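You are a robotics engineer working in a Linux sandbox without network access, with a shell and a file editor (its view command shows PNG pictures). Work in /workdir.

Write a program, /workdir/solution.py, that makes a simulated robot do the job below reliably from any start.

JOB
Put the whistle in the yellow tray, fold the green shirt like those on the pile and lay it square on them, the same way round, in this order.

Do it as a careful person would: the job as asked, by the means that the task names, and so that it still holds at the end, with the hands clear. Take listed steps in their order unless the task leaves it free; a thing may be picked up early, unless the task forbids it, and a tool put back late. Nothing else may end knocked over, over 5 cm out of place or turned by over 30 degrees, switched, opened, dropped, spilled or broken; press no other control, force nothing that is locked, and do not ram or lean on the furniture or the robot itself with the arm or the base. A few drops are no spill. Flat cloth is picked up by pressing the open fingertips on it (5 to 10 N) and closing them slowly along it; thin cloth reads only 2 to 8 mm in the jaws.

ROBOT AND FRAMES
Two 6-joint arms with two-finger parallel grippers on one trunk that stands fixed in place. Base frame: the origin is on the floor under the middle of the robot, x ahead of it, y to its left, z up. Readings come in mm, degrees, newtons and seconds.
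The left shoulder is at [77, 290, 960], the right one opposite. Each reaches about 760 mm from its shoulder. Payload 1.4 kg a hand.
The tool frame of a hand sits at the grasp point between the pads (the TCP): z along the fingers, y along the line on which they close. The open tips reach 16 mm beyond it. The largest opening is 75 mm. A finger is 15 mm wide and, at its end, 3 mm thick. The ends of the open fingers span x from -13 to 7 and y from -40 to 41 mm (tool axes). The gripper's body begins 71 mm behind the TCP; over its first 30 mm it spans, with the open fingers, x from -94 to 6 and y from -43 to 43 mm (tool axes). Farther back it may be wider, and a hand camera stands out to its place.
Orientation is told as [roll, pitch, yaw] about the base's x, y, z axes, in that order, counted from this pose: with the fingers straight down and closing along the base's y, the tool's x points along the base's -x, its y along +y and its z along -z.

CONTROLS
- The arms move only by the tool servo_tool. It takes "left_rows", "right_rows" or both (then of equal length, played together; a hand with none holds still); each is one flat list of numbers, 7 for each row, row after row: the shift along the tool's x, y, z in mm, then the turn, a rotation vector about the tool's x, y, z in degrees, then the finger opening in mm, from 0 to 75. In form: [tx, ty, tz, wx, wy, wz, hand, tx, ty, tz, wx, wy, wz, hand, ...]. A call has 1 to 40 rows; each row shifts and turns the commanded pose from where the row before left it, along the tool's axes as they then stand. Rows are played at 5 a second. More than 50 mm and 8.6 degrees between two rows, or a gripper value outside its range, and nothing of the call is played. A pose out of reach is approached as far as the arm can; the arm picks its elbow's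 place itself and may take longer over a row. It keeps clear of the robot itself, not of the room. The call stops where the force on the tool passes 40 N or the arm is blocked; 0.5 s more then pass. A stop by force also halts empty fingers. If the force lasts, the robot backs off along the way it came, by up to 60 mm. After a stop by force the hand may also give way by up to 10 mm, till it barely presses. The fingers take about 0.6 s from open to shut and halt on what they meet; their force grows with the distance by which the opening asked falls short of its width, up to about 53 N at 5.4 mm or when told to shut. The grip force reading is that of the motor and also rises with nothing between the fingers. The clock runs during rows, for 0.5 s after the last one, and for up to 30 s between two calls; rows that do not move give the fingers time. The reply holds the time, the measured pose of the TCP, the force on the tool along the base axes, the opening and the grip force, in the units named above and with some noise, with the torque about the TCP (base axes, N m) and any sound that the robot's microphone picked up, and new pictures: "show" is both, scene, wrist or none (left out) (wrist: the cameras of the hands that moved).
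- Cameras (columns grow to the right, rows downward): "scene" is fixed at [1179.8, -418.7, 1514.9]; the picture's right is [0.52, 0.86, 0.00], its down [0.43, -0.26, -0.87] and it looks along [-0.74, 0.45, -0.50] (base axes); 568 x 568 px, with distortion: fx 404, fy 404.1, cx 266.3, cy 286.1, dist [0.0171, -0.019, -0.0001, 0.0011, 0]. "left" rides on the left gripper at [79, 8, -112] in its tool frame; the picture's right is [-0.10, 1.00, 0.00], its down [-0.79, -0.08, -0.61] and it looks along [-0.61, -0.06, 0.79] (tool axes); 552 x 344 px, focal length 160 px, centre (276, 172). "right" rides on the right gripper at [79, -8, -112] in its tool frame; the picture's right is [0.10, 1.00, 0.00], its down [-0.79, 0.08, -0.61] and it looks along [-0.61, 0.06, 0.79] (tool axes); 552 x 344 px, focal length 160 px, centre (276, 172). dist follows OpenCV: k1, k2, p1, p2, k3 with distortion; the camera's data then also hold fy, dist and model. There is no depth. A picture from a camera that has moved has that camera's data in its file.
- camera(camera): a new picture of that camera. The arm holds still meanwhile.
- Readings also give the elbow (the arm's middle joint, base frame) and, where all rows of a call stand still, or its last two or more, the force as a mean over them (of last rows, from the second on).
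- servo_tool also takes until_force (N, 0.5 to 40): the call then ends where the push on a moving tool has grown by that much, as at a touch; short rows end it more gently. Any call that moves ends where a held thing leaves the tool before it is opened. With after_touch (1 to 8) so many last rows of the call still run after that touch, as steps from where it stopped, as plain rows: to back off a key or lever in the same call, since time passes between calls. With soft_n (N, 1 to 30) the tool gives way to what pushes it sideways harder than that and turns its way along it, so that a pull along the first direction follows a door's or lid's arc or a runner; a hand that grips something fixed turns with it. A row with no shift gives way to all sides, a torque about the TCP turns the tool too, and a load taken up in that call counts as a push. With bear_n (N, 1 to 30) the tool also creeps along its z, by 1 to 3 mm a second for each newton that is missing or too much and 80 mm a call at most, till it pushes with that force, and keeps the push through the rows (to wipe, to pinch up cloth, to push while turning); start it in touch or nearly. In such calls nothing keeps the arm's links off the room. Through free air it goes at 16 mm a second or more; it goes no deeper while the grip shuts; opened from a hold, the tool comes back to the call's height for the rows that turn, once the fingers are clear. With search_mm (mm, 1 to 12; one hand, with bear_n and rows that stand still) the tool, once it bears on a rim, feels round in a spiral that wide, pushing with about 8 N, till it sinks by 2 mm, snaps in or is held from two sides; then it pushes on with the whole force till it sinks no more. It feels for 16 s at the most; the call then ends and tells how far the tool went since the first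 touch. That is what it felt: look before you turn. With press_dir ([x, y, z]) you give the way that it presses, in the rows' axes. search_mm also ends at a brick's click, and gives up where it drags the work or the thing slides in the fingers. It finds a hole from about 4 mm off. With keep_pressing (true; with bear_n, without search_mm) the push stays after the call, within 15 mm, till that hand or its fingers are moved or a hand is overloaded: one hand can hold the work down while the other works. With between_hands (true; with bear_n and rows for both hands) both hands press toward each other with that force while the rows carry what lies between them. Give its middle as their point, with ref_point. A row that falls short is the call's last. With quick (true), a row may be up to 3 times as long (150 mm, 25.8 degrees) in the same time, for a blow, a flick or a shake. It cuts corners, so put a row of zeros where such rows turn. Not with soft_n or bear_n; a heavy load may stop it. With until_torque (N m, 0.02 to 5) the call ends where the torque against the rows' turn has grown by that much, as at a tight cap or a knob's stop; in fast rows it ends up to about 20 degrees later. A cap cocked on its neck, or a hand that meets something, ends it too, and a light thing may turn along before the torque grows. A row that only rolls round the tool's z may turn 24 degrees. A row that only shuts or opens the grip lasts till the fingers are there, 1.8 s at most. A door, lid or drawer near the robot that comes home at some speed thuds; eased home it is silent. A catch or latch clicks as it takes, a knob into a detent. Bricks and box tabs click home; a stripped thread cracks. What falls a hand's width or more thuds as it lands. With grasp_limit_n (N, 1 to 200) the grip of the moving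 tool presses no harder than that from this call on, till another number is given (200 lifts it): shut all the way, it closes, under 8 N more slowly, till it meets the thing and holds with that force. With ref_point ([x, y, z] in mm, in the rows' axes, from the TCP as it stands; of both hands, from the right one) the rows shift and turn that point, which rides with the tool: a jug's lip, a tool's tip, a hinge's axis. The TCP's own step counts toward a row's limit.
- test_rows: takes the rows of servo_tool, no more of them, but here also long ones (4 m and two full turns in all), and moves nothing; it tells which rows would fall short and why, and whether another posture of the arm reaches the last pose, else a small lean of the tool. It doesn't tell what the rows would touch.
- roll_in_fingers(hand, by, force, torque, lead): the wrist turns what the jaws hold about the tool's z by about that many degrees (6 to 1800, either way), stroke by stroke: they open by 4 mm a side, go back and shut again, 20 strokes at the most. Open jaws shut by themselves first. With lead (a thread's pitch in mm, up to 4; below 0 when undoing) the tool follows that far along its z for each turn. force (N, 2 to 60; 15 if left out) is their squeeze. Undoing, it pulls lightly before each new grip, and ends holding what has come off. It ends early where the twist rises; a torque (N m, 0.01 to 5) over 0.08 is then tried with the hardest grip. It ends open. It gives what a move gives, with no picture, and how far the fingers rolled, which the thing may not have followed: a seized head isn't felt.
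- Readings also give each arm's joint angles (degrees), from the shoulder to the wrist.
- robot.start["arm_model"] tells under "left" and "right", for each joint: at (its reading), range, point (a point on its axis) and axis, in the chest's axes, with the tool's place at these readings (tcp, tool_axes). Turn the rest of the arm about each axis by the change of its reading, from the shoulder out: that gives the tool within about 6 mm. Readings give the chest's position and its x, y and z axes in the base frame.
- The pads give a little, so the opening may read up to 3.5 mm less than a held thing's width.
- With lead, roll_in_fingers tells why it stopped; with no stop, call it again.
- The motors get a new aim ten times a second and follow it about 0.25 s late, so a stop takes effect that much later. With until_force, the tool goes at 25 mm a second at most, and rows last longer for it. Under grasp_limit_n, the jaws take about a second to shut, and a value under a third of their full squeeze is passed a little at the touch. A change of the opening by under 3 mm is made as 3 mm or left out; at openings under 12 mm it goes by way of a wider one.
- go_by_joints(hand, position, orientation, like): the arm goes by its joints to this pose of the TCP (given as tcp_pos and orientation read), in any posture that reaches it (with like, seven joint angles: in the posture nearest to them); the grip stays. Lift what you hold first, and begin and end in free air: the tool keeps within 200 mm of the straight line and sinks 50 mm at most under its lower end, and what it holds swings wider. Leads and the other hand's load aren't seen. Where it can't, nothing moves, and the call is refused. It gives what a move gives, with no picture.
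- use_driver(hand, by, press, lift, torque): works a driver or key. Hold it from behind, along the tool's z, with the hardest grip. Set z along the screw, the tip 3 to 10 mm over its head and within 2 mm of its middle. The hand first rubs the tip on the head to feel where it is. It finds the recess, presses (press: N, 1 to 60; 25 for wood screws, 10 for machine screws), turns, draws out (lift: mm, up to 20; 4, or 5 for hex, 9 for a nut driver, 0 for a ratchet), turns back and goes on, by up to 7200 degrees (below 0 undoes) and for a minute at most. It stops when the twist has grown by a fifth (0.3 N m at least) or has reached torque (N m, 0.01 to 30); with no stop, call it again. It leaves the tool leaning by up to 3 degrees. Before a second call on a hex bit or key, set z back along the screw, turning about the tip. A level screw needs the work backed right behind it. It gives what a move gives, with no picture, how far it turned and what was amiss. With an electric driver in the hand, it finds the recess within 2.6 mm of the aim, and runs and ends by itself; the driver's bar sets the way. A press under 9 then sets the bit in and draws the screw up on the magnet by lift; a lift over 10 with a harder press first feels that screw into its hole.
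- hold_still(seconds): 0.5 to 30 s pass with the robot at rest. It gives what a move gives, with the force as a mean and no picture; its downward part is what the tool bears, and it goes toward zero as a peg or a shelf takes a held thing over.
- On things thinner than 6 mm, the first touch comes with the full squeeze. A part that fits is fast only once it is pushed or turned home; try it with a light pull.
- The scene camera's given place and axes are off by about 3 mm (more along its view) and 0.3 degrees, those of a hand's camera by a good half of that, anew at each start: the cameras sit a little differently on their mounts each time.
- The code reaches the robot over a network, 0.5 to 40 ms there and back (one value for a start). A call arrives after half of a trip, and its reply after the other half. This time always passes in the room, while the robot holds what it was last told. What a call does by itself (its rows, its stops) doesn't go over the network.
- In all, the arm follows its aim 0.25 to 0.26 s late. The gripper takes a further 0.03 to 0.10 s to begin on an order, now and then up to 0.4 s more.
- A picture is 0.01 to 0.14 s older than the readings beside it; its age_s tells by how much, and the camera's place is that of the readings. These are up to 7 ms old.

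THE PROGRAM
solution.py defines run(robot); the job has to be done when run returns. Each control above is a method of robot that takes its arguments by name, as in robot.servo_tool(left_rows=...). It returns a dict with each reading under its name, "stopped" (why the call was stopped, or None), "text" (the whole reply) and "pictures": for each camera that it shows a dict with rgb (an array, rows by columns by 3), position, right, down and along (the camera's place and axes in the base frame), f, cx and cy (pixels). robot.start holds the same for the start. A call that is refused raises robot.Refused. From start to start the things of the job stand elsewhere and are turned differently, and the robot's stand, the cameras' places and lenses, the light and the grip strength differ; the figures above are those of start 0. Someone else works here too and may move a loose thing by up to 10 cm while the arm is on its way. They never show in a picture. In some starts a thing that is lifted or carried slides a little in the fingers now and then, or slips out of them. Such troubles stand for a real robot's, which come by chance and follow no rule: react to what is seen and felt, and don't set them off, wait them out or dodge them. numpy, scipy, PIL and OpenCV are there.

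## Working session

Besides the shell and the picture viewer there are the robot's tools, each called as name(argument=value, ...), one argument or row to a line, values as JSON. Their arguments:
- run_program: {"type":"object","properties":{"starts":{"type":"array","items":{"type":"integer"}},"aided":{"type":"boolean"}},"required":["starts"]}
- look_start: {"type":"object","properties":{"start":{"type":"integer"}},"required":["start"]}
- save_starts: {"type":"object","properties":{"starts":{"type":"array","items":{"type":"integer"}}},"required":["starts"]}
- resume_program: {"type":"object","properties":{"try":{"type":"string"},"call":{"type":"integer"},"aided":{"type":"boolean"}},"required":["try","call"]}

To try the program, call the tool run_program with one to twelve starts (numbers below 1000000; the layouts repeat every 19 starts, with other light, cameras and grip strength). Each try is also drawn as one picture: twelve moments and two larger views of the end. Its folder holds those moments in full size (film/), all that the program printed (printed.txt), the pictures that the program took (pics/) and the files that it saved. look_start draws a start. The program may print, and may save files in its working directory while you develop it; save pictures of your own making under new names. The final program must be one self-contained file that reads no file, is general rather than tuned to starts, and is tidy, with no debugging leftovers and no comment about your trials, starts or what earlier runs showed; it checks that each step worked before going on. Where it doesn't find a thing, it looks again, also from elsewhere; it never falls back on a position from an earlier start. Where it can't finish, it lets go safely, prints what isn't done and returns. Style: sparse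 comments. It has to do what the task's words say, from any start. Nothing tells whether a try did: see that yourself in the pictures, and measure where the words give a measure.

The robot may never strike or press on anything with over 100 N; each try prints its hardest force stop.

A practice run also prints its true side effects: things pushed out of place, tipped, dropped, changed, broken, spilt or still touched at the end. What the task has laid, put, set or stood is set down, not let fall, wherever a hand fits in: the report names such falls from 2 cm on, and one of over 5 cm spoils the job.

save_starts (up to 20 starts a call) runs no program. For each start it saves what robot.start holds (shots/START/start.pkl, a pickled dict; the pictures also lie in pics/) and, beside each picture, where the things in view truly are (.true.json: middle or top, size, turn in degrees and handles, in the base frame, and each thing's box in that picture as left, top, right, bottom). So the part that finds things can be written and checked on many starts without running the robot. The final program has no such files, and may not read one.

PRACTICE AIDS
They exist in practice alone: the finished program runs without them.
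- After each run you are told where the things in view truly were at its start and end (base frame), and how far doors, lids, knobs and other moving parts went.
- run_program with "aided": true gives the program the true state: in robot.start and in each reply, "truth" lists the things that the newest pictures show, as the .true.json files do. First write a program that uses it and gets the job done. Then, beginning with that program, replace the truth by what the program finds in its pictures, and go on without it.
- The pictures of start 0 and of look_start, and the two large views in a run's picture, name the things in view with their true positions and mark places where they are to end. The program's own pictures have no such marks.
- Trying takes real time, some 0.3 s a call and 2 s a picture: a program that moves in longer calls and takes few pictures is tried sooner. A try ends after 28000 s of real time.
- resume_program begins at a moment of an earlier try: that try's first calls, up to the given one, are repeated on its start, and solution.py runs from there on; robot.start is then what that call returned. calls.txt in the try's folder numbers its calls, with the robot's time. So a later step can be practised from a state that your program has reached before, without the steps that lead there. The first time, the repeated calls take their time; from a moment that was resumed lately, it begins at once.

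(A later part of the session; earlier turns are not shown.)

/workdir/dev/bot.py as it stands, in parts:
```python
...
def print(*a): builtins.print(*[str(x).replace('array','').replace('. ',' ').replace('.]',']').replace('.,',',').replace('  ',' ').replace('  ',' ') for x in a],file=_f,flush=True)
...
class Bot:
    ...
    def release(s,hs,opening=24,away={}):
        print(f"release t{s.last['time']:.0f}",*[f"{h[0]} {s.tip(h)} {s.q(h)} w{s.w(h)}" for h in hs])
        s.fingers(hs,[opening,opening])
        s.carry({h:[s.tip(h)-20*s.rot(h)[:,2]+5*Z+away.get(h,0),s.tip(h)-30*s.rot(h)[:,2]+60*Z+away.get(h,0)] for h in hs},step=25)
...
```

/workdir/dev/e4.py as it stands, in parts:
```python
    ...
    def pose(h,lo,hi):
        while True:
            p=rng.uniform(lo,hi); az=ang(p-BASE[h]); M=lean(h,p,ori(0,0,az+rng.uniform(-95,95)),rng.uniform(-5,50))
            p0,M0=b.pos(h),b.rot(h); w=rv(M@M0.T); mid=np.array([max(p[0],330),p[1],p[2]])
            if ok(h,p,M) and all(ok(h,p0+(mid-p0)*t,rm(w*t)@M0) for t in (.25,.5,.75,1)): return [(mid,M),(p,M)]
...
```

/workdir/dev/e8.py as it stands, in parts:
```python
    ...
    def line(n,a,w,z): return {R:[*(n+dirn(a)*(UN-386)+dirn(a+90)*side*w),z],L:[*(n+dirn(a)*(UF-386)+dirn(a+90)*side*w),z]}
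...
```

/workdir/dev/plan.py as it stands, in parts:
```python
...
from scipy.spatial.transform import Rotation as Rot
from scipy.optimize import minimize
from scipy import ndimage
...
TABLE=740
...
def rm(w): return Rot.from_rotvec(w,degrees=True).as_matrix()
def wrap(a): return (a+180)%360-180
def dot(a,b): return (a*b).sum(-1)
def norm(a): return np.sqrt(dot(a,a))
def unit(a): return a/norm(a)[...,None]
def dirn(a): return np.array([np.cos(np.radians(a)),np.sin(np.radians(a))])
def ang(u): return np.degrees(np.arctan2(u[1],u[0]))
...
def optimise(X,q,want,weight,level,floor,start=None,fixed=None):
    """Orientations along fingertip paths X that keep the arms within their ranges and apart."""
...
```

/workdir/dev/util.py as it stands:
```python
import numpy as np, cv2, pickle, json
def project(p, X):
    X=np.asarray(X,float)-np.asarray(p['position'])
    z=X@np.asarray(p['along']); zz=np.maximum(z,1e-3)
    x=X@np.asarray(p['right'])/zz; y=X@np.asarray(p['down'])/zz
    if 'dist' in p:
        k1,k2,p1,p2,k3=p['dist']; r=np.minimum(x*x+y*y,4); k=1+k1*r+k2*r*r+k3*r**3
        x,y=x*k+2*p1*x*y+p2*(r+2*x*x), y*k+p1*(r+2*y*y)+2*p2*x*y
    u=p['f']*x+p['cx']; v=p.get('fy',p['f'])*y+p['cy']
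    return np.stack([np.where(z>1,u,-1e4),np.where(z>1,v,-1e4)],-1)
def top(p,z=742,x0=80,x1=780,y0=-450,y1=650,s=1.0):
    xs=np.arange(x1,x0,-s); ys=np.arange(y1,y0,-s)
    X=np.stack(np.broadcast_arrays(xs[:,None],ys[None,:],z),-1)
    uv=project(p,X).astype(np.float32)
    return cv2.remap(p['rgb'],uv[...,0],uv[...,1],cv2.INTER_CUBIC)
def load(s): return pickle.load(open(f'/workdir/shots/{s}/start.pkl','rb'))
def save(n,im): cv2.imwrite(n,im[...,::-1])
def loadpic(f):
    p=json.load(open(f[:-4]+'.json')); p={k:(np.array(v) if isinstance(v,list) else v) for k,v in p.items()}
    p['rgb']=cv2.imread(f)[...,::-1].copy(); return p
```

View /workdir/dev/t.png

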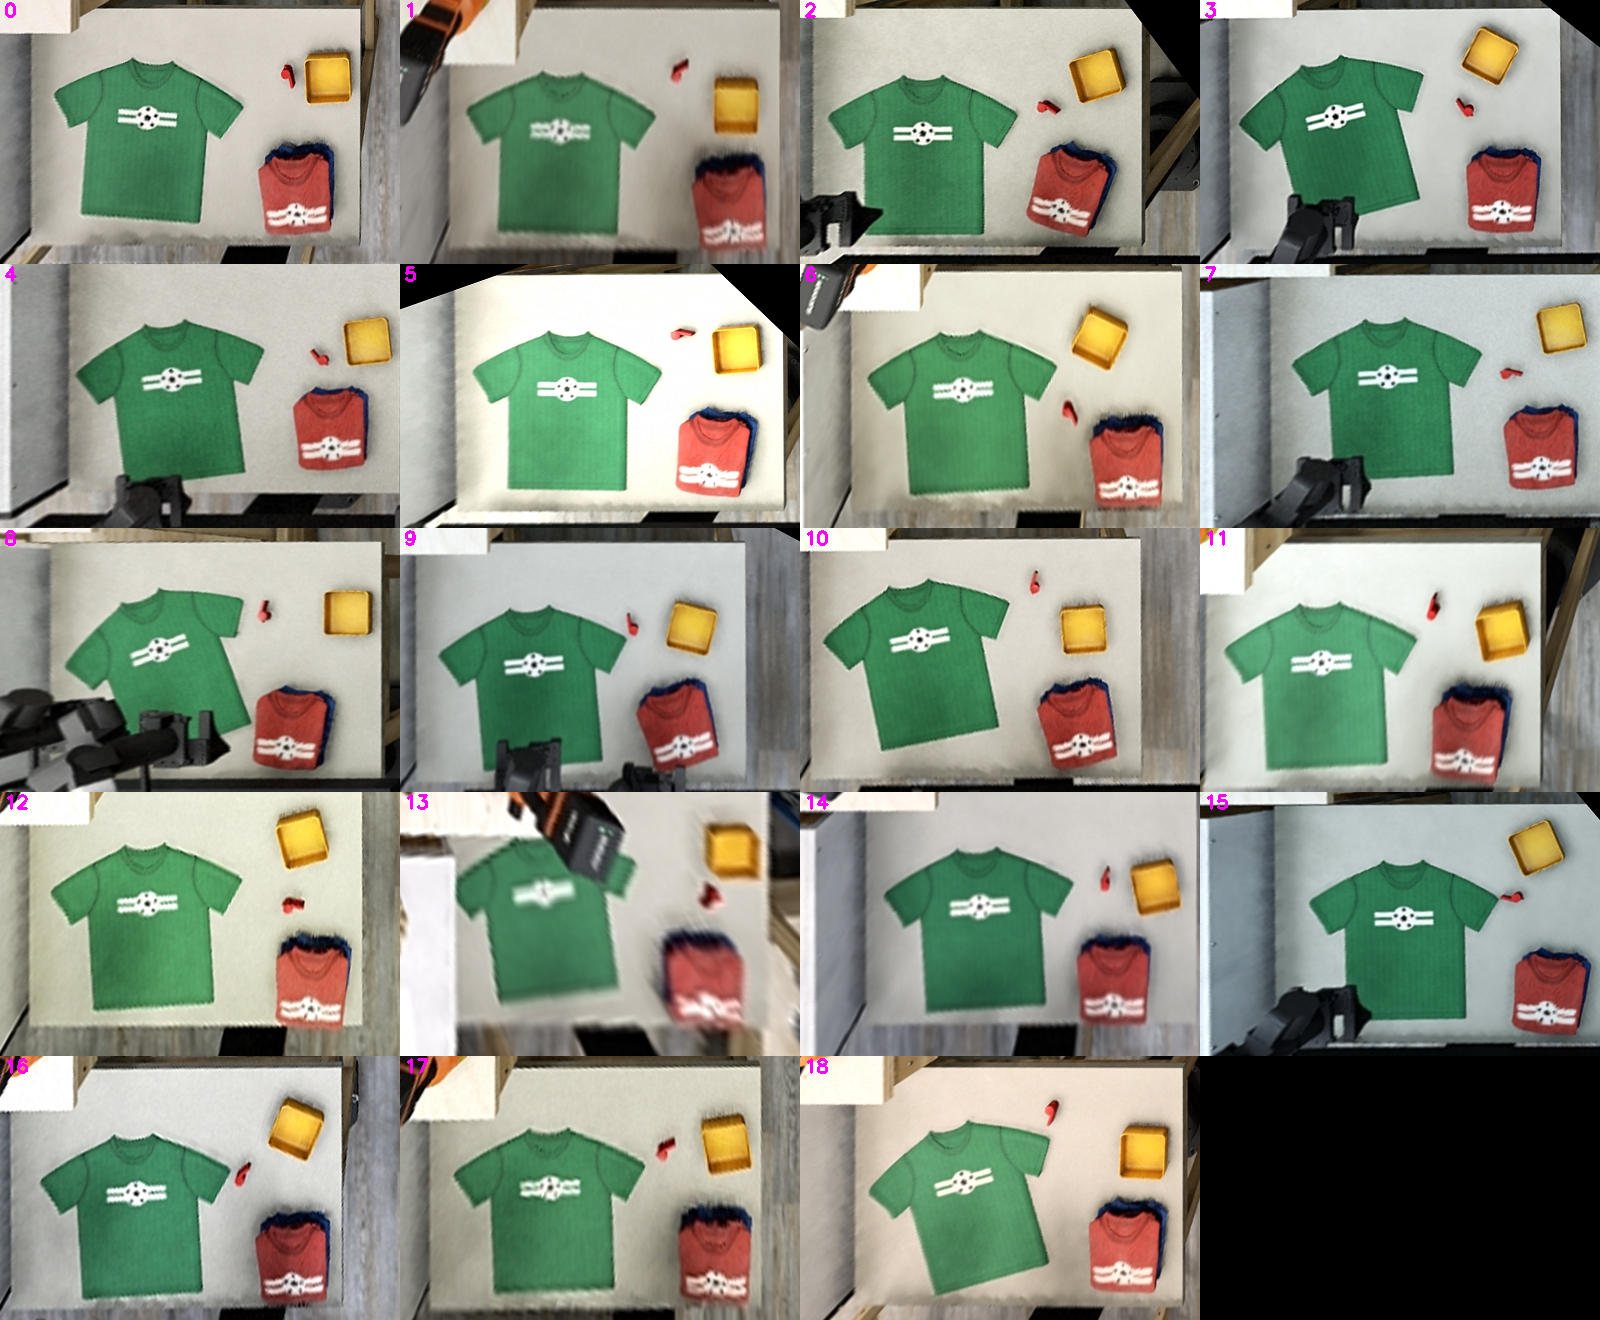

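```bash
cd /workdir/dev; python - <<'E'
from util import *
import glob
from scipy.spatial.transform import Rotation as Rot
np.set_printoptions(precision=2,suppress=True)
def rays(p,uv):
    d=np.c_[(uv[:,0]-p['cx'])/p['f'],(uv[:,1]-p['cy'])/p['f'],np.ones(len(uv))]@np.array([p['right'],p['down'],p['along']])
    return d/np.linalg.norm(d,axis=1)[:,None]
for run in sorted(glob.glob('../runs/010_*')):
    fs=sorted(glob.glob(run+'/pics/*_right.png'))
    a,b=loadpic(fs[-2]),loadpic(fs[-1])
    ga,gb=[cv2.cvtColor(p['rgb'],cv2.COLOR_RGB2GRAY) for p in (a,b)]
    m=np.full(ga.shape,255,np.uint8); m[130:,130:420]=0; m[:150,170:380]=0
    P=cv2.goodFeaturesToTrack(ga,200,.01,6,mask=m); Q,ok,_=cv2.calcOpticalFlowPyrLK(ga,gb,P,None)
    P,Q=P[ok[:,0]>0,0],Q[ok[:,0]>0,0]; A,B=rays(a,P),rays(b,Q); w=np.ones(len(A))
    for _ in range(8):
        r,_=Rot.align_vectors(A,B,w); e=np.degrees(np.linalg.norm(A-r.apply(B),axis=1)); w=1/(1+(e/.2)**2)**2
    print(run[-7:],len(fs),b['position']-a['position'],'rot',r.as_rotvec(degrees=True),'res',np.median(e).round(2),a['f'],a['cx'],a['cy'],a.get('dist'))
E
```

```text
_start0 3 [-3.2 -0.3  0.6] rot [-0.05  0.05 -0.08] res 0.02 160.2 276.0 172.0 None
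start11 3 [ 0.8  2.5 -5.5] rot [ 0.35 -0.1  -0.02] res 0.04 160.2 276.0 172.0 None
start16 3 [-81.6 -55.  -99.9] rot [-42.52  26.36  -1.35] res 21.39 160.2 276.0 172.0 None
start18 3 [-1.9  2.7  0.3] rot [ 0.03  0.07 -0.15] res 0.04 160.2 276.0 172.0 None
_start2 3 [-0.7 -0.3 -0.5] rot [-0.05  0.05  0.03] res 0.03 160.2 276.0 172.0 None
_start5 3 [ -5.2 -43.3   4.8] rot [ -5.11 -18.42  -3.3 ] res 13.12 160.2 276.0 172.0 None
_start6 3 [-1.7 -5.8 -3.1] rot [-0.1  -0.01 -0.09] res 0.04 160.2 276.0 172.0 None
_start8 3 [ 0.9  2.1 -0.1] rot [ 0.02 -0.07  0.05] res 0.02 160.2 276.0 172.0 None
```

```bash
cd /workdir/dev
cat > tilt.py <<'E'
from plan import *
import json
np.set_printoptions(precision=0,suppress=True,linewidth=200)
rng=np.random.default_rng(0)
for s in (15,0,2,9,4):
    T={t['name']:t for t in json.load(open(f'../shots/{s}/pics/000_scene.true.json'))['things']}
    p=T['folded red soccer shirt']; pc=np.array(p['centre'][:2]); pa=p['yaw']+90; n2=pc+dirn(pa)*97
    for near,far in ((R,L),(L,R)):
      X={near:np.array([[*(n2+dirn(pa)*(218-386)+dirn(pa+90)*60),805]]),far:np.array([[*(n2+dirn(pa)*(343-386)+dirn(pa+90)*60),805]])}
      for fn in (0,180):
        for ff in (0,180):
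            best=None
            yw={near:wrap(pa+fn) if fn==0 else pa+(180 if near==R else -180),far:pa if ff==0 else pa+(180 if far==R else -180)}
            want={h:np.array([*(-45*dirn(pa)),yw[h]]) for h in X}
            for t in range(8):
                q={h:want[h]+rng.normal(0,[20,20,15]) for h in X}
                Q,c=optimise(X,q,want,{h:np.array([.03,.01,.02]) for h in X},{h:0 for h in X},780)
                if best is None or c<best[0]: best=c,Q
            if best[0]<250: print(s,near,fn,ff,round(best[0]),best[1][near],best[1][far])
E
python tilt.py
```

```text
15 right 0 0 21 [[-30.  -8. -10.]] [[-58.  21. -19.]]
15 right 0 180 40 [[-22.  -8. -15.]] [[ -68.   25. -189.]]
15 right 180 0 26 [[-20.   9. 162.]] [[-48.  22.  -9.]]
15 right 180 180 38 [[-20.   9. 162.]] [[ -58.   34. -178.]]
15 left 0 0 27 [[-57.   6.  11.]] [[-23.   6.   5.]]
15 left 0 180 83 [[-52.  -3.  31.]] [[-19.  30. 138.]]
15 left 180 0 18 [[ -42.   15. -165.]] [[-32.  19.   0.]]
15 left 180 180 65 [[ -55.   18. -148.]] [[-28.  26. 144.]]
0 right 0 0 12 [[-37. -14.   9.]] [[-46.  25.   9.]]
0 right 0 180 35 [[-45. -14.  23.]] [[ -33.   29. -150.]]
0 right 180 0 25 [[-20.   5. 173.]] [[-53.  -6.  -2.]]
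0 right 180 180 40 [[-17.   1. 174.]] [[ -61.   15. -166.]]
0 left 0 0 27 [[-57.  -3.  19.]] [[-22.   3.  16.]]
0 left 0 180 83 [[-52. -12.  43.]] [[-16.  19. 152.]]
0 left 180 0 25 [[ -39.    4. -157.]] [[-23.   6.  13.]]
0 left 180 180 65 [[ -52.    1. -139.]] [[-22.  14. 156.]]
2 right 0 0 23 [[-22. -13. -21.]] [[-49.  21. -16.]]
2 right 0 180 82 [[ -8.  -6. -28.]] [[ -73.    8. -172.]]
2 right 180 0 16 [[-21.   5. 166.]] [[-48.  14. -16.]]
2 right 180 180 81 [[ -9.  -4. 176.]] [[ -73.   13. -170.]]
2 left 0 0 26 [[-55.  14.  -9.]] [[-17.   5. -18.]]
2 left 0 180 63 [[-66.  23. -16.]] [[ -5.  -2. 158.]]
2 left 180 0 45 [[ -50.   16. -163.]] [[-19.   2.  -5.]]
2 left 180 180 61 [[ -63.   22. -164.]] [[-15.  13. 155.]]
9 right 0 0 22 [[-35.  -5.  17.]] [[-39.  28.  26.]]
9 right 0 180 47 [[-35.  -6.  15.]] [[ -41.   36. -133.]]
9 right 180 0 34 [[-29.  12. 177.]] [[-42.  20.  23.]]
9 right 180 180 62 [[-17.  11. 175.]] [[ -59.   19. -150.]]
9 left 0 0 45 [[-48.  -6.  17.]] [[-10.  10.  29.]]
9 left 0 180 162 [[-47.  -8.  12.]] [[  7.  32. 147.]]
9 left 180 0 75 [[ -27.    9. -145.]] [[-7. 15. 11.]]
9 left 180 180 106 [[ -48.   10. -154.]] [[ -7.  22. 156.]]
4 right 0 0 21 [[-27. -16.  -1.]] [[-57.  11.  -7.]]
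4 right 0 180 29 [[-33. -19.  15.]] [[ -51.   31. -157.]]
4 right 180 0 10 [[-38.  -3. 170.]] [[-54.   6.  -4.]]
4 right 180 180 29 [[-29.  -5. 166.]] [[ -63.   19. -173.]]
4 left 0 0 24 [[-59.  -5.  16.]] [[-26.   3.  15.]]
4 left 0 180 82 [[-50. -28.  46.]] [[-28.  14. 147.]]
4 left 180 0 10 [[ -54.    2. -170.]] [[-32.   4.   6.]]
4 left 180 180 66 [[ -69.    1. -151.]] [[-30.  12. 149.]]
```

```bash
cd /workdir/dev; python - <<'E'
from util import *
import glob,json
ims=[]
def things(s): return {t['name']:t for t in json.load(open(f'../shots/{s}/pics/000_scene.true.json'))['things']}
def avg(name,z,half,starts,da,pose=None):
    acc=0
    for s in starts:
        p=load(s)['pictures']['scene']; t=things(s)[name]
        if pose: c,a=pose(t)
        else: c=np.array(t['centre'][:2]); a=np.radians(t['yaw']+da)
        k=half/200; g=np.arange(200,-200,-1)*k
        U,V=np.meshgrid(g,g,indexing='ij'); X=np.stack([c[0]+U*np.cos(a)-V*np.sin(a),c[1]+U*np.sin(a)+V*np.cos(a),U*0+z],-1)
        uv=project(p,X).astype(np.float32); acc=acc+cv2.remap(p['rgb'],uv[...,0],uv[...,1],cv2.INTER_CUBIC).astype(float)
    im=cv2.resize((acc/len(starts)).astype(np.uint8),(800,800),interpolation=cv2.INTER_CUBIC)
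    st=10 if half<60 else 50
    for v in range(-250,251,st):
        i=int(400-v/half*400); cv2.line(im,(i,0),(i,800),(0,0,255),1); cv2.line(im,(0,i),(800,i),(0,0,255),1)
    return im
def sp(t):
    c=np.array(t['own_corners'])[:,:2]; o=(c[0]+c[1])/2; v=c[0]-c[1]; a=np.arctan2(-v[0],v[1]); return o+200*np.array([np.cos(a),np.sin(a)]),a
G=[0,2,3,4,5,7,10,15,18]
ims=[avg('whistle',755,50,G,0),avg('folded red soccer shirt',779,125,G,90),avg('green soccer shirt',743,250,G,0,sp),avg('yellow tray',764,100,G,0)]
save('t.png',cv2.resize(np.vstack([np.hstack(ims[:2]),np.hstack(ims[2:])]),(1200,1200),interpolation=cv2.INTER_AREA))
E
```

```text
Traceback (most recent call last):
  File "<stdin>", line 22, in <module>
  File "<stdin>", line 8, in avg
KeyError: 'yellow tray'
```

View /workdir/dev/t.png

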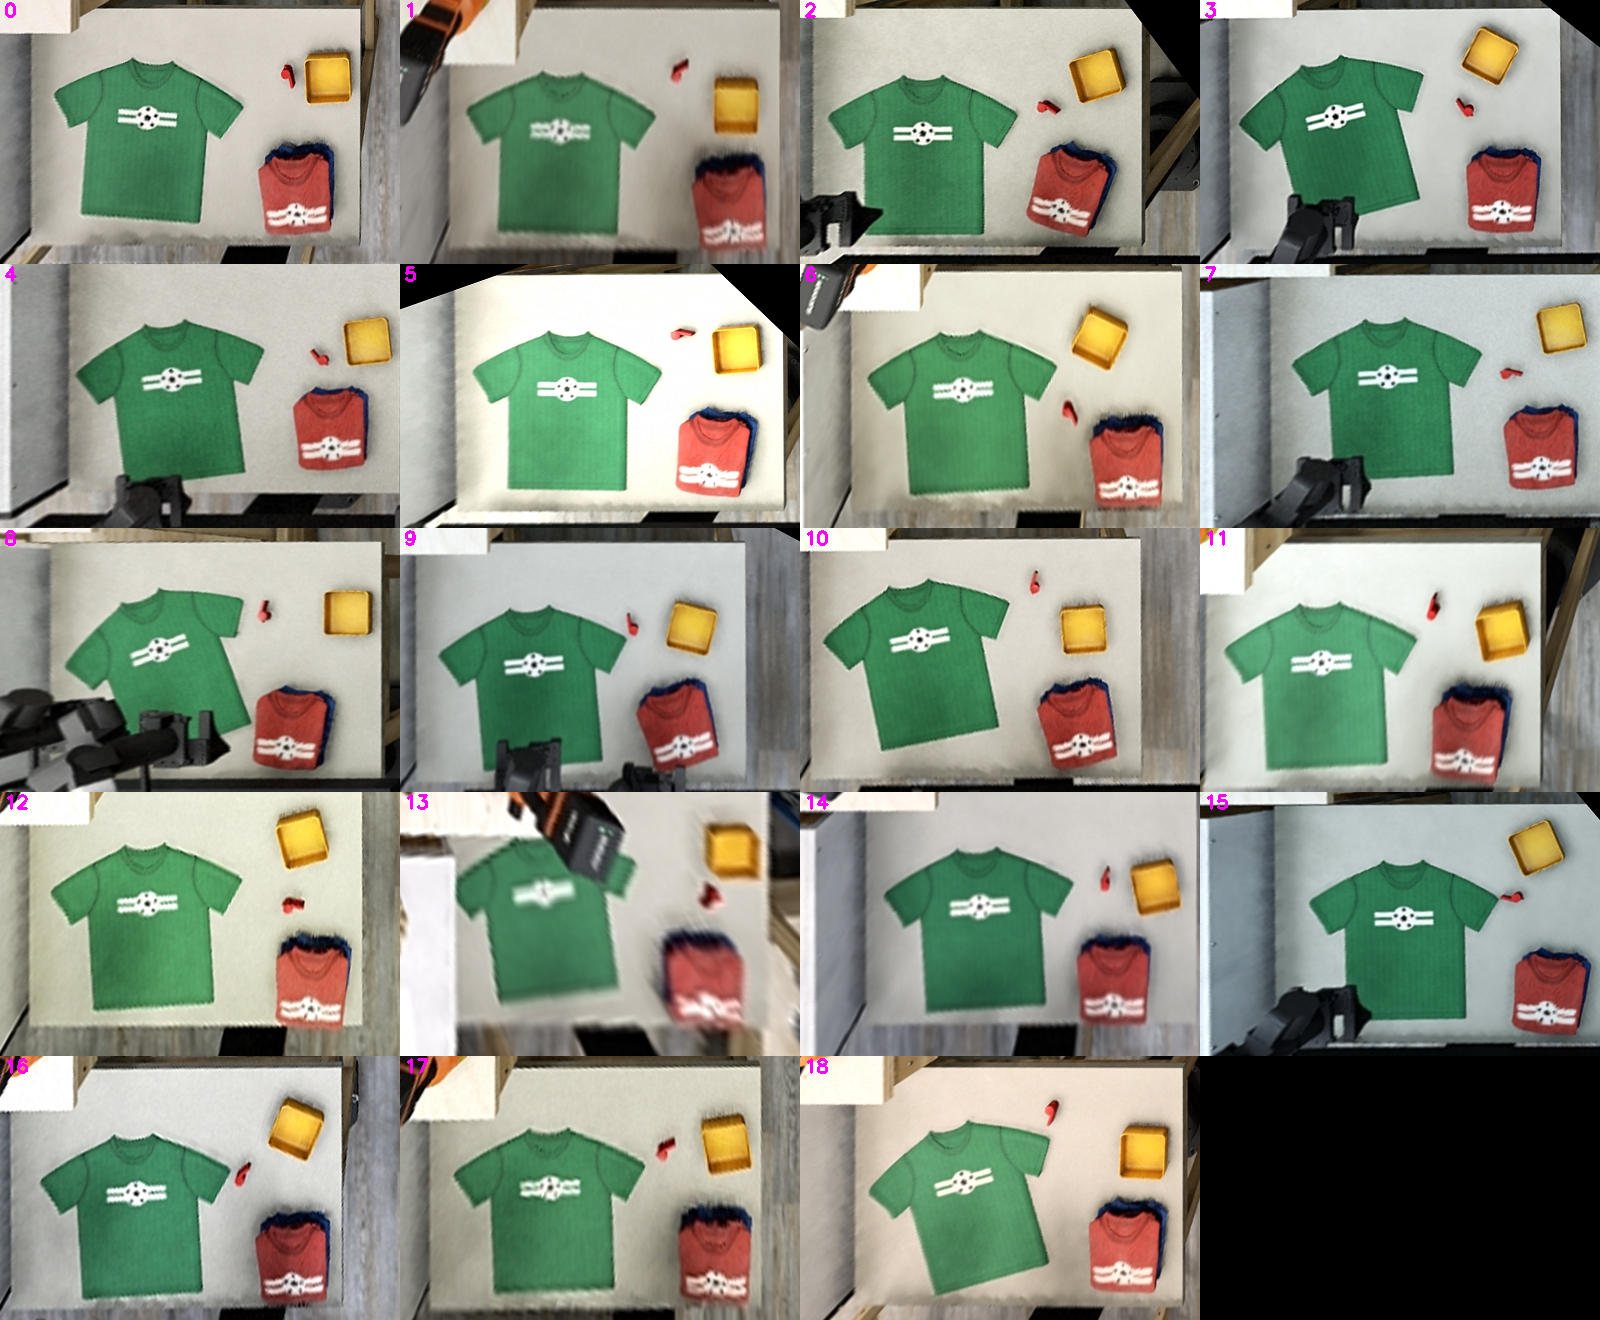

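```bash
cd /workdir/dev; cat > avg.py <<'E'
from util import *
import glob,json
def things(s): return {t['name']:t for t in json.load(open(f'../shots/{s}/pics/000_scene.true.json'))['things']}
for s in (0,2,3,18): print([(n,t.get('centre')) for n,t in things(s).items() if 'tray' in n])
def avg(name,z,half,starts,da,pose=None):
    acc=0
    for s in starts:
        p=load(s)['pictures']['scene']; t=things(s)[name]
        if pose: c,a=pose(t)
        else: c=np.array(t['centre'][:2]); a=np.radians(t['yaw']+da)
        k=half/200; g=np.arange(200,-200,-1)*k
        U,V=np.meshgrid(g,g,indexing='ij'); X=np.stack([c[0]+U*np.cos(a)-V*np.sin(a),c[1]+U*np.sin(a)+V*np.cos(a),U*0+z],-1)
        uv=project(p,X).astype(np.float32); acc=acc+cv2.remap(p['rgb'],uv[...,0],uv[...,1],cv2.INTER_CUBIC).astype(float)
    im=cv2.resize((acc/len(starts)).astype(np.uint8),(800,800),interpolation=cv2.INTER_CUBIC)
    st=10 if half<60 else 50
    for v in range(-250,251,st):
        i=int(400-v/half*400); cv2.line(im,(i,0),(i,800),(0,0,255),1); cv2.line(im,(0,i),(800,i),(0,0,255),1)
    return im
def sp(t):
    c=np.array(t['own_corners'])[:,:2]; o=(c[0]+c[1])/2; v=c[0]-c[1]; a=np.arctan2(-v[0],v[1]); return o+200*np.array([np.cos(a),np.sin(a)]),a
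G=[0,2,3,4,5,7,10,15,18]
ims=[avg('whistle',755,50,G,0),avg('folded red soccer shirt',779,125,G,90),avg('green soccer shirt',743,250,G,0,sp)]
save('t.png',cv2.resize(np.hstack(ims),(1800,600),interpolation=cv2.INTER_AREA))
E
python avg.py
```

```text
[('tray', None), ('yellow tray', [574.0, -224.0, 753.0])]
[('tray', None), ('yellow tray', [575.0, -148.0, 753.0])]
[('tray', None), ('yellow tray', [623.0, -126.0, 753.0])]
[('tray', None), ('yellow tray', [540.0, -261.0, 753.0])]
```

View /workdir/dev/t.png

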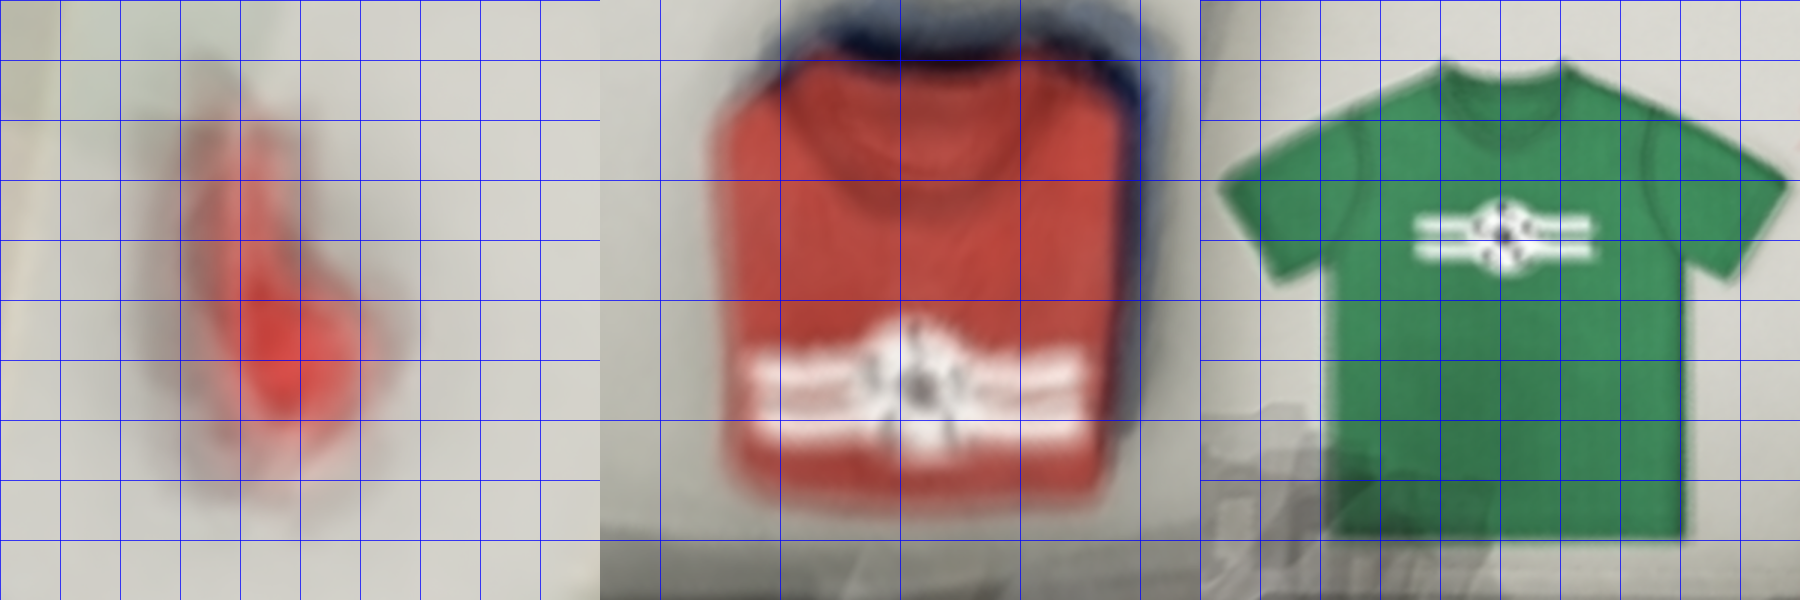

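```bash
cd /workdir/dev; cat > see.py <<'E'
CELL=2.
GX,GY=np.meshgrid(np.arange(80,780,CELL),np.arange(-500,620,CELL),indexing='ij')
GRID=np.stack([GX,GY],-1)
PRINT_U=252
PILE_Z,RIM_Z=776,762
class Pose:
    """A place and heading on the table: u runs ahead, v to the left."""
    def __init__(s,at,yaw,fit=1.): s.at,s.yaw,s.fit=np.array(at,float),float(yaw),fit
    def __call__(s,u,v,z=None):
        p=s.at+u*dirn(s.yaw)+v*dirn(s.yaw+90)
        return p if z is None else np.append(p,z)
    def local(s,p): return (p-s.at)@np.array([dirn(s.yaw),dirn(s.yaw+90)]).T
    def __repr__(s): return '(%.0f %.0f %.0fd fit %.2f)'%(*s.at,s.yaw,s.fit)
def mirrored(half): return half+[(u,-v) for u,v in half[::-1]]
def disc(u,r): return [(u+r*c,r*s) for c,s in dirn(np.arange(0,360,20.)).T]
def emblem(u): return [disc(u,31)]+[mirrored([(u+a,73),(u+b,73)]) for a,b in ((6,20),(-20,-6))]
SHIRT=[mirrored([(u-PRINT_U,v) for u,v in ((0,150),(232,150),(214,186),(300,234),(399,50),(386,20))])],emblem(0)
PILE=[mirrored([(-92,70),(-80,80),(70,86),(100,50),(90,20)])],emblem(-42)
TRAY=[mirrored([(-55,50),(-50,55),(50,55),(55,50)])],[]
EMBLEM=emblem(0),[]
def kernel(shape,yaw,blur=5):
    n=int(max(norm(np.array(p)).max() for p in shape[0])/CELL)+3*blur
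    m=np.zeros((2*n+1,2*n+1),np.uint8); turn=np.array([dirn(yaw),dirn(yaw+90)])
    for polygons,value in zip(shape,(255,0)):
        for p in polygons: cv2.fillPoly(m,[np.int32((np.array(p)@turn/CELL+n)[:,::-1]*16)],value,cv2.LINE_AA,4)
    m=m.astype(np.float32)/255; k=m-cv2.GaussianBlur(m,(0,0),blur)
    return k/(k*(2*m-1)).sum()
def match(score,shape,yaws,near=None,within=150):
    """The pose at which the shape fits the score map best."""
    def best(yaw):
        r=cv2.filter2D(score,-1,kernel(shape,yaw),borderType=cv2.BORDER_CONSTANT)
        if near is not None: r[norm(GRID-near)>within]=-1
        i=np.unravel_index(r.argmax(),r.shape)
        return Pose(GRID[i],yaw,float(r[i]))
    pose=max(map(best,yaws),key=lambda p:p.fit); step=yaws[1]-yaws[0]
    while step>.8:
        step/=2; pose=max([pose,best(pose.yaw-step),best(pose.yaw+step)],key=lambda p:p.fit)
    return pose
def blobs(mask):
    labels,n=ndimage.label(mask)
    sizes=np.bincount(labels.ravel())[1:]
    return [labels==i+1 for i in np.argsort(-sizes)[:8]]
class View:
    """A picture, laid out as maps of level planes."""
    def __init__(s,pic,turn=np.eye(3)):
        s.pic=pic; s.eye=np.array(pic['position']); s.axes=np.array([pic['right'],pic['down'],pic['along']])@turn.T
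        rgb=s.plane(TABLE)[(GX>200)&(GX<680)&(GY>-300)&(GY<400)]
        grey=rgb[(rgb.min(1)>.72*rgb.max(1))&(rgb.max(1)>90)]
        s.white=np.median(grey,0) if len(grey)>200 else np.full(3,200,np.float32)
    def pixels(s,X):
        p=s.pic; x,y,z=np.moveaxis((X-s.eye)@s.axes.T,-1,0); x,y=x/np.maximum(z,1),y/np.maximum(z,1)
        k1,k2,p1,p2,k3=p.get('dist',np.zeros(5)); r=np.minimum(x*x+y*y,3); k=1+k1*r+k2*r*r+k3*r**3
        x,y=x*k+2*p1*x*y+p2*(r+2*x*x),y*k+p1*(r+2*y*y)+2*p2*x*y
        return np.float32(np.stack([p['f']*x+p['cx'],p.get('fy',p['f'])*y+p['cy']],-1).clip(-99,9999))
    def plane(s,z):
        return np.float32(cv2.remap(np.ascontiguousarray(s.pic['rgb']),s.pixels(np.dstack([GRID,GX*0+z])),None,cv2.INTER_CUBIC))
    def colours(s,z):
        r,g,b=np.moveaxis(cv2.GaussianBlur(s.plane(z),(0,0),.6)/s.white,-1,0)
        def over(a,c,half): return np.clip((a-c)/(a+c+.06)/half-.5,0,1)
        c={'green':np.minimum(over(g,r,.15),over(g,b,.06)),
           'red':over(r,g,.18)*(r-g>2*(g-b)),
           'yellow':over(g,b,.22)*(g-b>.9*(r-g))*(r>.95*g),
           'blue':np.minimum(over(b,r,.15),over(b,g,.1))}
        c['pale']=(1-np.max(list(c.values()),0))*np.clip(g/.2-1.3,0,1)
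        return {k:np.float32(v) for k,v in c.items()}
    def shirt(s):
        c=s.colours(TABLE+3); return match(c['green']-c['pale'],SHIRT,np.arange(-60,61,6))
    def pile(s):
        c=s.colours(PILE_Z); return match(c['red']-c['pale']-c['blue'],PILE,np.arange(-48,49,8))
    def tray(s,near=None):
        c=s.colours(RIM_Z); return match(c['yellow']-c['pale'],TRAY,np.arange(0,90,15),near)
    def emblem(s,z,near,yaw):
        c=s.colours(z); green=c['green']; inside=ndimage.binary_fill_holes(ndimage.binary_closing(green>.5,iterations=6))
        return match(c['pale']*inside-green,EMBLEM,yaw+np.arange(-48,49,8),near)
    def whistle(s,pile):
        red=s.colours(TABLE+14)['red']>.5; stack=s.colours(PILE_Z)
        found=[]
        for m in blobs(red):
            P=GRID[m]; c=P.mean(0); seen=s.lift(c,TABLE+14,PILE_Z)
            if not 350<len(P)*CELL**2<2800 or (abs(pile.local(seen))<[105,95]).all(): continue
            core=ndimage.distance_transform_edt(m); w,V=np.linalg.eigh(np.cov(P.T))
            barrel=GRID[core>=core.max()-.7].mean(0); axis=V[:,1]*np.sign(V[:,1]@(c-barrel)+1e-9)
            found.append(Pose(barrel,ang(axis),np.exp(-np.log(len(P)*CELL**2/1000)**2)))
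        return max(found,key=lambda p:p.fit,default=None)
    def lift(s,p,z,to): return p+(s.eye[:2]-p)*(to-z)/(s.eye[2]-z)
E
cat > tsee.py <<'E'
exec(open('plan.py').read()); exec(open('see.py').read())
from util import load
import json
np.set_printoptions(precision=0,suppress=True,linewidth=200)
def things(s): return {t['name']:t for t in json.load(open(f'../shots/{s}/pics/000_scene.true.json'))['things']}
def d(p,c,a,m=360): return '%3.0f %3.0f %3.0fd %.2f |'%(*Pose(c,a).local(p.at),(p.yaw-a+m/2)%m-m/2,p.fit)
for s in range(19):
    t0=time.time(); V=View(load(s)['pictures']['scene']); T=things(s)
    c=np.array(T['green soccer shirt']['own_corners'])[:,:2]; a=ang(c[0]-c[1])-90; o=(c[0]+c[1])/2+252*dirn(a)
    sh=V.shirt(); pl=V.pile(); tr=V.tray(); w=V.whistle(pl); e=V.emblem(743,sh.at,0)
    P=T['folded red soccer shirt']; Y=T.get('yellow tray') or T['tray']; W=T['whistle']
    print('%2d'%s,d(sh,o,a),d(e,o,a),d(pl,P['centre'][:2],P['yaw']+90),d(tr,Y['centre'][:2],0,90) if 'centre' in Y else tr,w and d(w,W['centre'][:2],W['yaw']),round(time.time()-t0,1))
E
python tsee.py
```

```text
 0   6  -0  -0d 0.76 |   6  -0   1d 0.65 |  11  -6   1d 0.51 |  12   0   3d 0.78 | -15   5   8d 0.98 | 2.3
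 1   2   1  -1d 0.67 |   0   1   0d 0.60 |  -4  -1  -3d 0.41 |  21   1  -2d 0.62 |  -6   7  24d 0.97 | 2.1
 2   6  -3   0d 0.74 |   6  -3   1d 0.67 |   8  -7   0d 0.58 |   5  -4  18d 0.78 |  -7  10  23d 0.96 | 1.4
 3   1  -0   1d 0.71 |   1  -0  -2d 0.69 |   6  -6   0d 0.67 |   5  -2 -26d 0.83 |  -6  -3  14d 1.00 | 1.4
 4   3   1  -0d 0.70 |   3   1  -1d 0.69 |   2  -4   0d 0.74 | (572 -322 7d fit 0.87)  -8  -2  17d 0.99 | 1.5
 5   3 -10   0d 0.70 |   1 -10  -1d 0.67 |   9 -14   0d 0.57 |   4 -10   5d 0.86 |   1   5  21d 0.99 | 1.5
 6   5  -5  -0d 0.75 |   5  -5  -1d 0.63 |   3  -8   0d 0.54 |   8  -3 -26d 0.74 | -12   9   6d 0.95 | 1.8
 7  -1  -4  -0d 0.73 |  -1  -2  -1d 0.68 |   0  -8   0d 0.72 | (606 -308 13d fit 0.88)  -6   1  19d 1.00 | 1.6
 8  -8   4  -0d 0.61 |  -8   4   1d 0.65 |  -7 -10   0d 0.67 |  -8  -6   0d 0.80 | -14  -6  15d 1.00 | 1.8
 9 -12 -13   0d 0.67 | -12 -13  -1d 0.63 | -14 -14   0d 0.64 |  -9 -14 -14d 0.84 | -22 -12  13d 0.98 | 1.8
10  -3  -0   1d 0.77 |  -3  -0   1d 0.62 |  -1  -6   0d 0.65 |   2  -1   4d 0.82 | -10  -2  16d 0.95 | 2.0
11 -21   8  -0d 0.72 | -19   8  -1d 0.65 | -25  -5   0d 0.46 | -18   1  10d 0.59 | -20  -2   6d 0.98 | 1.4
12 -10  -1   0d 0.76 | -10  -1  -1d 0.63 | -13  -7  -1d 0.47 | (658 -160 14d fit 0.73)  -4   1  24d 0.87 | 1.4
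13 -10 -14  -0d 0.57 | -10 -14  -1d 0.52 | -16 -19  -1d 0.24 | (644 -200 2d fit 0.52) 232 -454  38d 0.99 | 1.5
14  -4   9   0d 0.73 |  -6   9  -1d 0.64 |  -3   5   0d 0.48 |   2   9   8d 0.71 | -14   7  18d 0.99 | 1.5
15  -4 -12  -0d 0.73 |  -4 -12   1d 0.69 |  -1 -16   0d 0.69 | (626 -246 23d fit 0.86) -22   1  18d 0.99 | 1.5
16  -9  -2   1d 0.77 |  -9  -2  -1d 0.62 |  -8  -7   0d 0.52 |  -3  -3 -21d 0.71 |  -9  -5  21d 0.98 | 1.6
17  -9  -3  -0d 0.74 |  -9  -3  -1d 0.63 | -11  -3   0d 0.41 |  -5  -3   8d 0.65 |  -6   0  27d 0.91 | 2.0
18  -5  -5   0d 0.70 |  -6  -7   0d 0.66 |  -3 -11  -4d 0.45 |  -6  -7  -4d 0.72 |  -8  11   6d 0.98 | 2.3
```

```bash
cd /workdir/dev; python - <<'E'
s=open('see.py').read()
s=s.replace("PILE=[mirrored([(-92,70),(-80,80),(70,86),(100,50),(90,20)])],emblem(-42)","PILE=[mirrored([(-92,70),(-80,80),(70,86),(100,50),(90,20)])],emblem(-42)\nPILE_SHIFT=5")
s=s.replace("def __init__(s,pic,turn=np.eye(3)):\n        s.pic=pic; s.eye=np.array(pic['position']); s.axes=np.array([pic['right'],pic['down'],pic['along']])@turn.T",
"def __init__(s,pic,error=np.zeros(6)):\n        s.pic=pic; s.correct(error)")
s=s.replace("    def pixels(s,X):","""    def correct(s,error):
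        p=s.pic; s.error=error; s.eye=p['position']+error[:3]; s.axes=np.array([p['right'],p['down'],p['along']])@rm(error[3:]).T
    def calibrate(s,marks):
        \"\"\"Shift and turn the camera till the outlines of things with known poses fall on their edges.\"\"\"
        for reach in (40,24,12,6):
            rays,points,normals=[],[],[]; t=np.arange(-reach-6,reach+7.)
            for shape,pose,z,colour in marks:
                c=s.colours(z); P,N=outline(shape,pose)
                cells=np.moveaxis((P[:,None]+t[:,None]*N[:,None]-GRID[0,0])/CELL,-1,0)
                inner,outer=(ndimage.uniform_filter1d(ndimage.map_coordinates(m,cells,order=1),7) for m in (c[colour],c['pale']+c['blue']))
                step=inner[:,:-6]*outer[:,6:]; k=(step*(1-.3*abs(t[3:-3])/reach)).argmax(1); ok=step.max(1)>.5
                edge=np.c_[P+t[3:-3][k,None]*N,np.full(len(P),z)]
                rays.append(((edge-s.eye)@s.axes.T)[ok]); points.append(np.c_[P,edge[:,2]][ok]); normals.append(N[ok])
            rays,points,normals=map(np.vstack,(rays,points,normals))
            def misfit(error):
                s.correct(error); d=rays@s.axes; hit=s.eye+d*((points[:,2]-s.eye[2])/d[:,2])[:,None]
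                return np.r_[dot((hit-points)[:,:2],normals)/2,error/[10,10,6,4,4,4]]
            r=least_squares(misfit,s.error,loss='cauchy',f_scale=reach/6); s.correct(r.x)
        return int((abs(r.fun[:-6])<2).sum())
    def pixels(s,X):""")
s=s.replace("def blobs(mask):","""def outline(shape,pose,step=8):
    P,N=[],[]; corners=np.array([pose(*p) for p in shape[0][0]]); turn=np.sign(cv2.contourArea(np.float32(corners),True))
    for a,b in zip(corners,np.roll(corners,-1,0)):
        for t in np.arange(step,norm(b-a)-step/2,step):
            d=unit(b-a); P.append(a+t*d); N.append(turn*np.array([d[1],-d[0]]))
    return np.array(P),np.array(N)
def blobs(mask):""")
open('see.py','w').write(s)
s=open('plan.py').read().replace('import minimize','import minimize, least_squares'); open('plan.py','w').write(s)
E
cat > tcal.py <<'E'
exec(open('plan.py').read()); exec(open('see.py').read())
from util import load,loadpic,save
import json,glob
np.set_printoptions(precision=1,suppress=True,linewidth=200)
def things(s): return {t['name']:t for t in json.load(open(f'../shots/{s}/pics/000_scene.true.json'))['things']}
ims=[]
for s in (0,2,5,6,8,11,16,18):
  T=things(s); c=np.array(T['green soccer shirt']['own_corners'])[:,:2]; a=ang(c[0]-c[1])-90; sh=Pose((c[0]+c[1])/2+252*dirn(a),a)
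  P=T['folded red soccer shirt']; pl=Pose(P['centre'][:2],P['yaw']+90); Y=T['yellow tray']; tr=Pose(Y['centre'][:2],Y['yaw'])
  pl2=Pose(pl(0,-5),pl.yaw)
  for nm,pic,sg in (('L0',load(s)['pictures']['left'],1),('R1',loadpic(sorted(glob.glob(f'../runs/010_start{s}/pics/*_right.png'))[1]),-1)):
    t0=time.time(); V=View(pic); cam0=np.array([79,8*sg,-112.]); A=np.array([[-0.10*sg,1,0],[-.79,-.08*sg,-.61],[-.61,-.06*sg,.79]])
    off=A@(np.array([0,0,16])-cam0); t1=V.eye+off@V.axes
    n=V.calibrate([(SHIRT,sh,742,'green'),(PILE,pl2,PILE_Z-2,'red'),(TRAY,tr,RIM_Z,'yellow')]); t2=V.eye+off@V.axes
    print(s,nm,n,'cam',V.error,'tip',t2-t1,round(time.time()-t0,1))
    if nm=='R1':
        k=np.arange(150,-150,-.75); X=np.array([[pl(u,v,PILE_Z) for v in k] for u in k]); im=cv2.remap(pic['rgb'],V.pixels(X),None,cv2.INTER_CUBIC)
        cv2.rectangle(im,(80,67),(320,333),(0,0,255)); cv2.polylines(im,[np.int32([(200-(v-5)/.75,200-u/.75) for u,v in PILE[0][0]])],True,(0,255,255)); ims.append(im)
save('t.png',np.vstack([np.hstack(ims[:4]),np.hstack(ims[4:])]))
E
python tcal.py
```

```text
0 L0 193 cam [ 8.9 -2.6  6.5 -0.4  1.6  2.2] tip [ 5.5 -0.6  4.4] 0.6
0 R1 199 cam [ 8.2  3.8  9.7 -1.7  0.7 -0.2] tip [ 6.5 -0.7  8.9] 0.6
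2 L0 144 cam [11.8  0.9  1.6  2.1  0.9 -1. ] tip [9.8 4.1 0.2] 0.5
2 R1 181 cam [ 7.2 -1.2  3.  -2.4 -0.3  3.9] tip [ 7.4 -3.4  2.9] 0.5
5 L0 207 cam [16.9 -5.6  8.4  3.8  3.4  4.9] tip [9.3 9.6 3.7] 0.5
5 R1 186 cam [-7.1  7.4  0.7  0.4 -4.  -1.9] tip [2.8 6.5 4.8] 0.5
6 L0 201 cam [ 7.8  6.6  3.9  2.8  2.4 -2.5] tip [2.1 9.5 0.4] 0.4
6 R1 199 cam [ 9.4 -4.1  4.8 -0.6  0.6  2. ] tip [ 7.7 -3.7  4.2] 0.4
8 L0 185 cam [ 3.3 -7.7  2.6 -0.1  0.6  3.8] tip [ 2.5 -2.6  1.8] 0.4
8 R1 206 cam [ 3.   2.6  7.4 -1.1  0.4  0. ] tip [ 2.1 -0.2  7. ] 0.4
11 L0 179 cam [ 6.9  4.1  6.1 -0.8  1.2 -0.3] tip [4.2 2.  4.6] 0.4
11 R1 198 cam [ 5.4  3.9 12.  -4.7  0.1  2.7] tip [ 4.9 -5.1 11.4] 0.4
16 L0 131 cam [21.4 17.7  5.  -0.7  4.7 -4.5] tip [ 9.9 10.3 -1. ] 0.5
16 R1 188 cam [12.6 -0.8  9.9 -3.9  2.2  0.3] tip [  7.  -10.2   7.8] 0.5
18 L0 180 cam [ 5.7 -3.8  4.  -0.6 -0.1  1.1] tip [ 6.1 -3.5  4.2] 0.6
18 R1 215 cam [ 7.1 -6.   4.3  1.8  0.9  3.6] tip [4.2 1.5 3.9] 0.6
```

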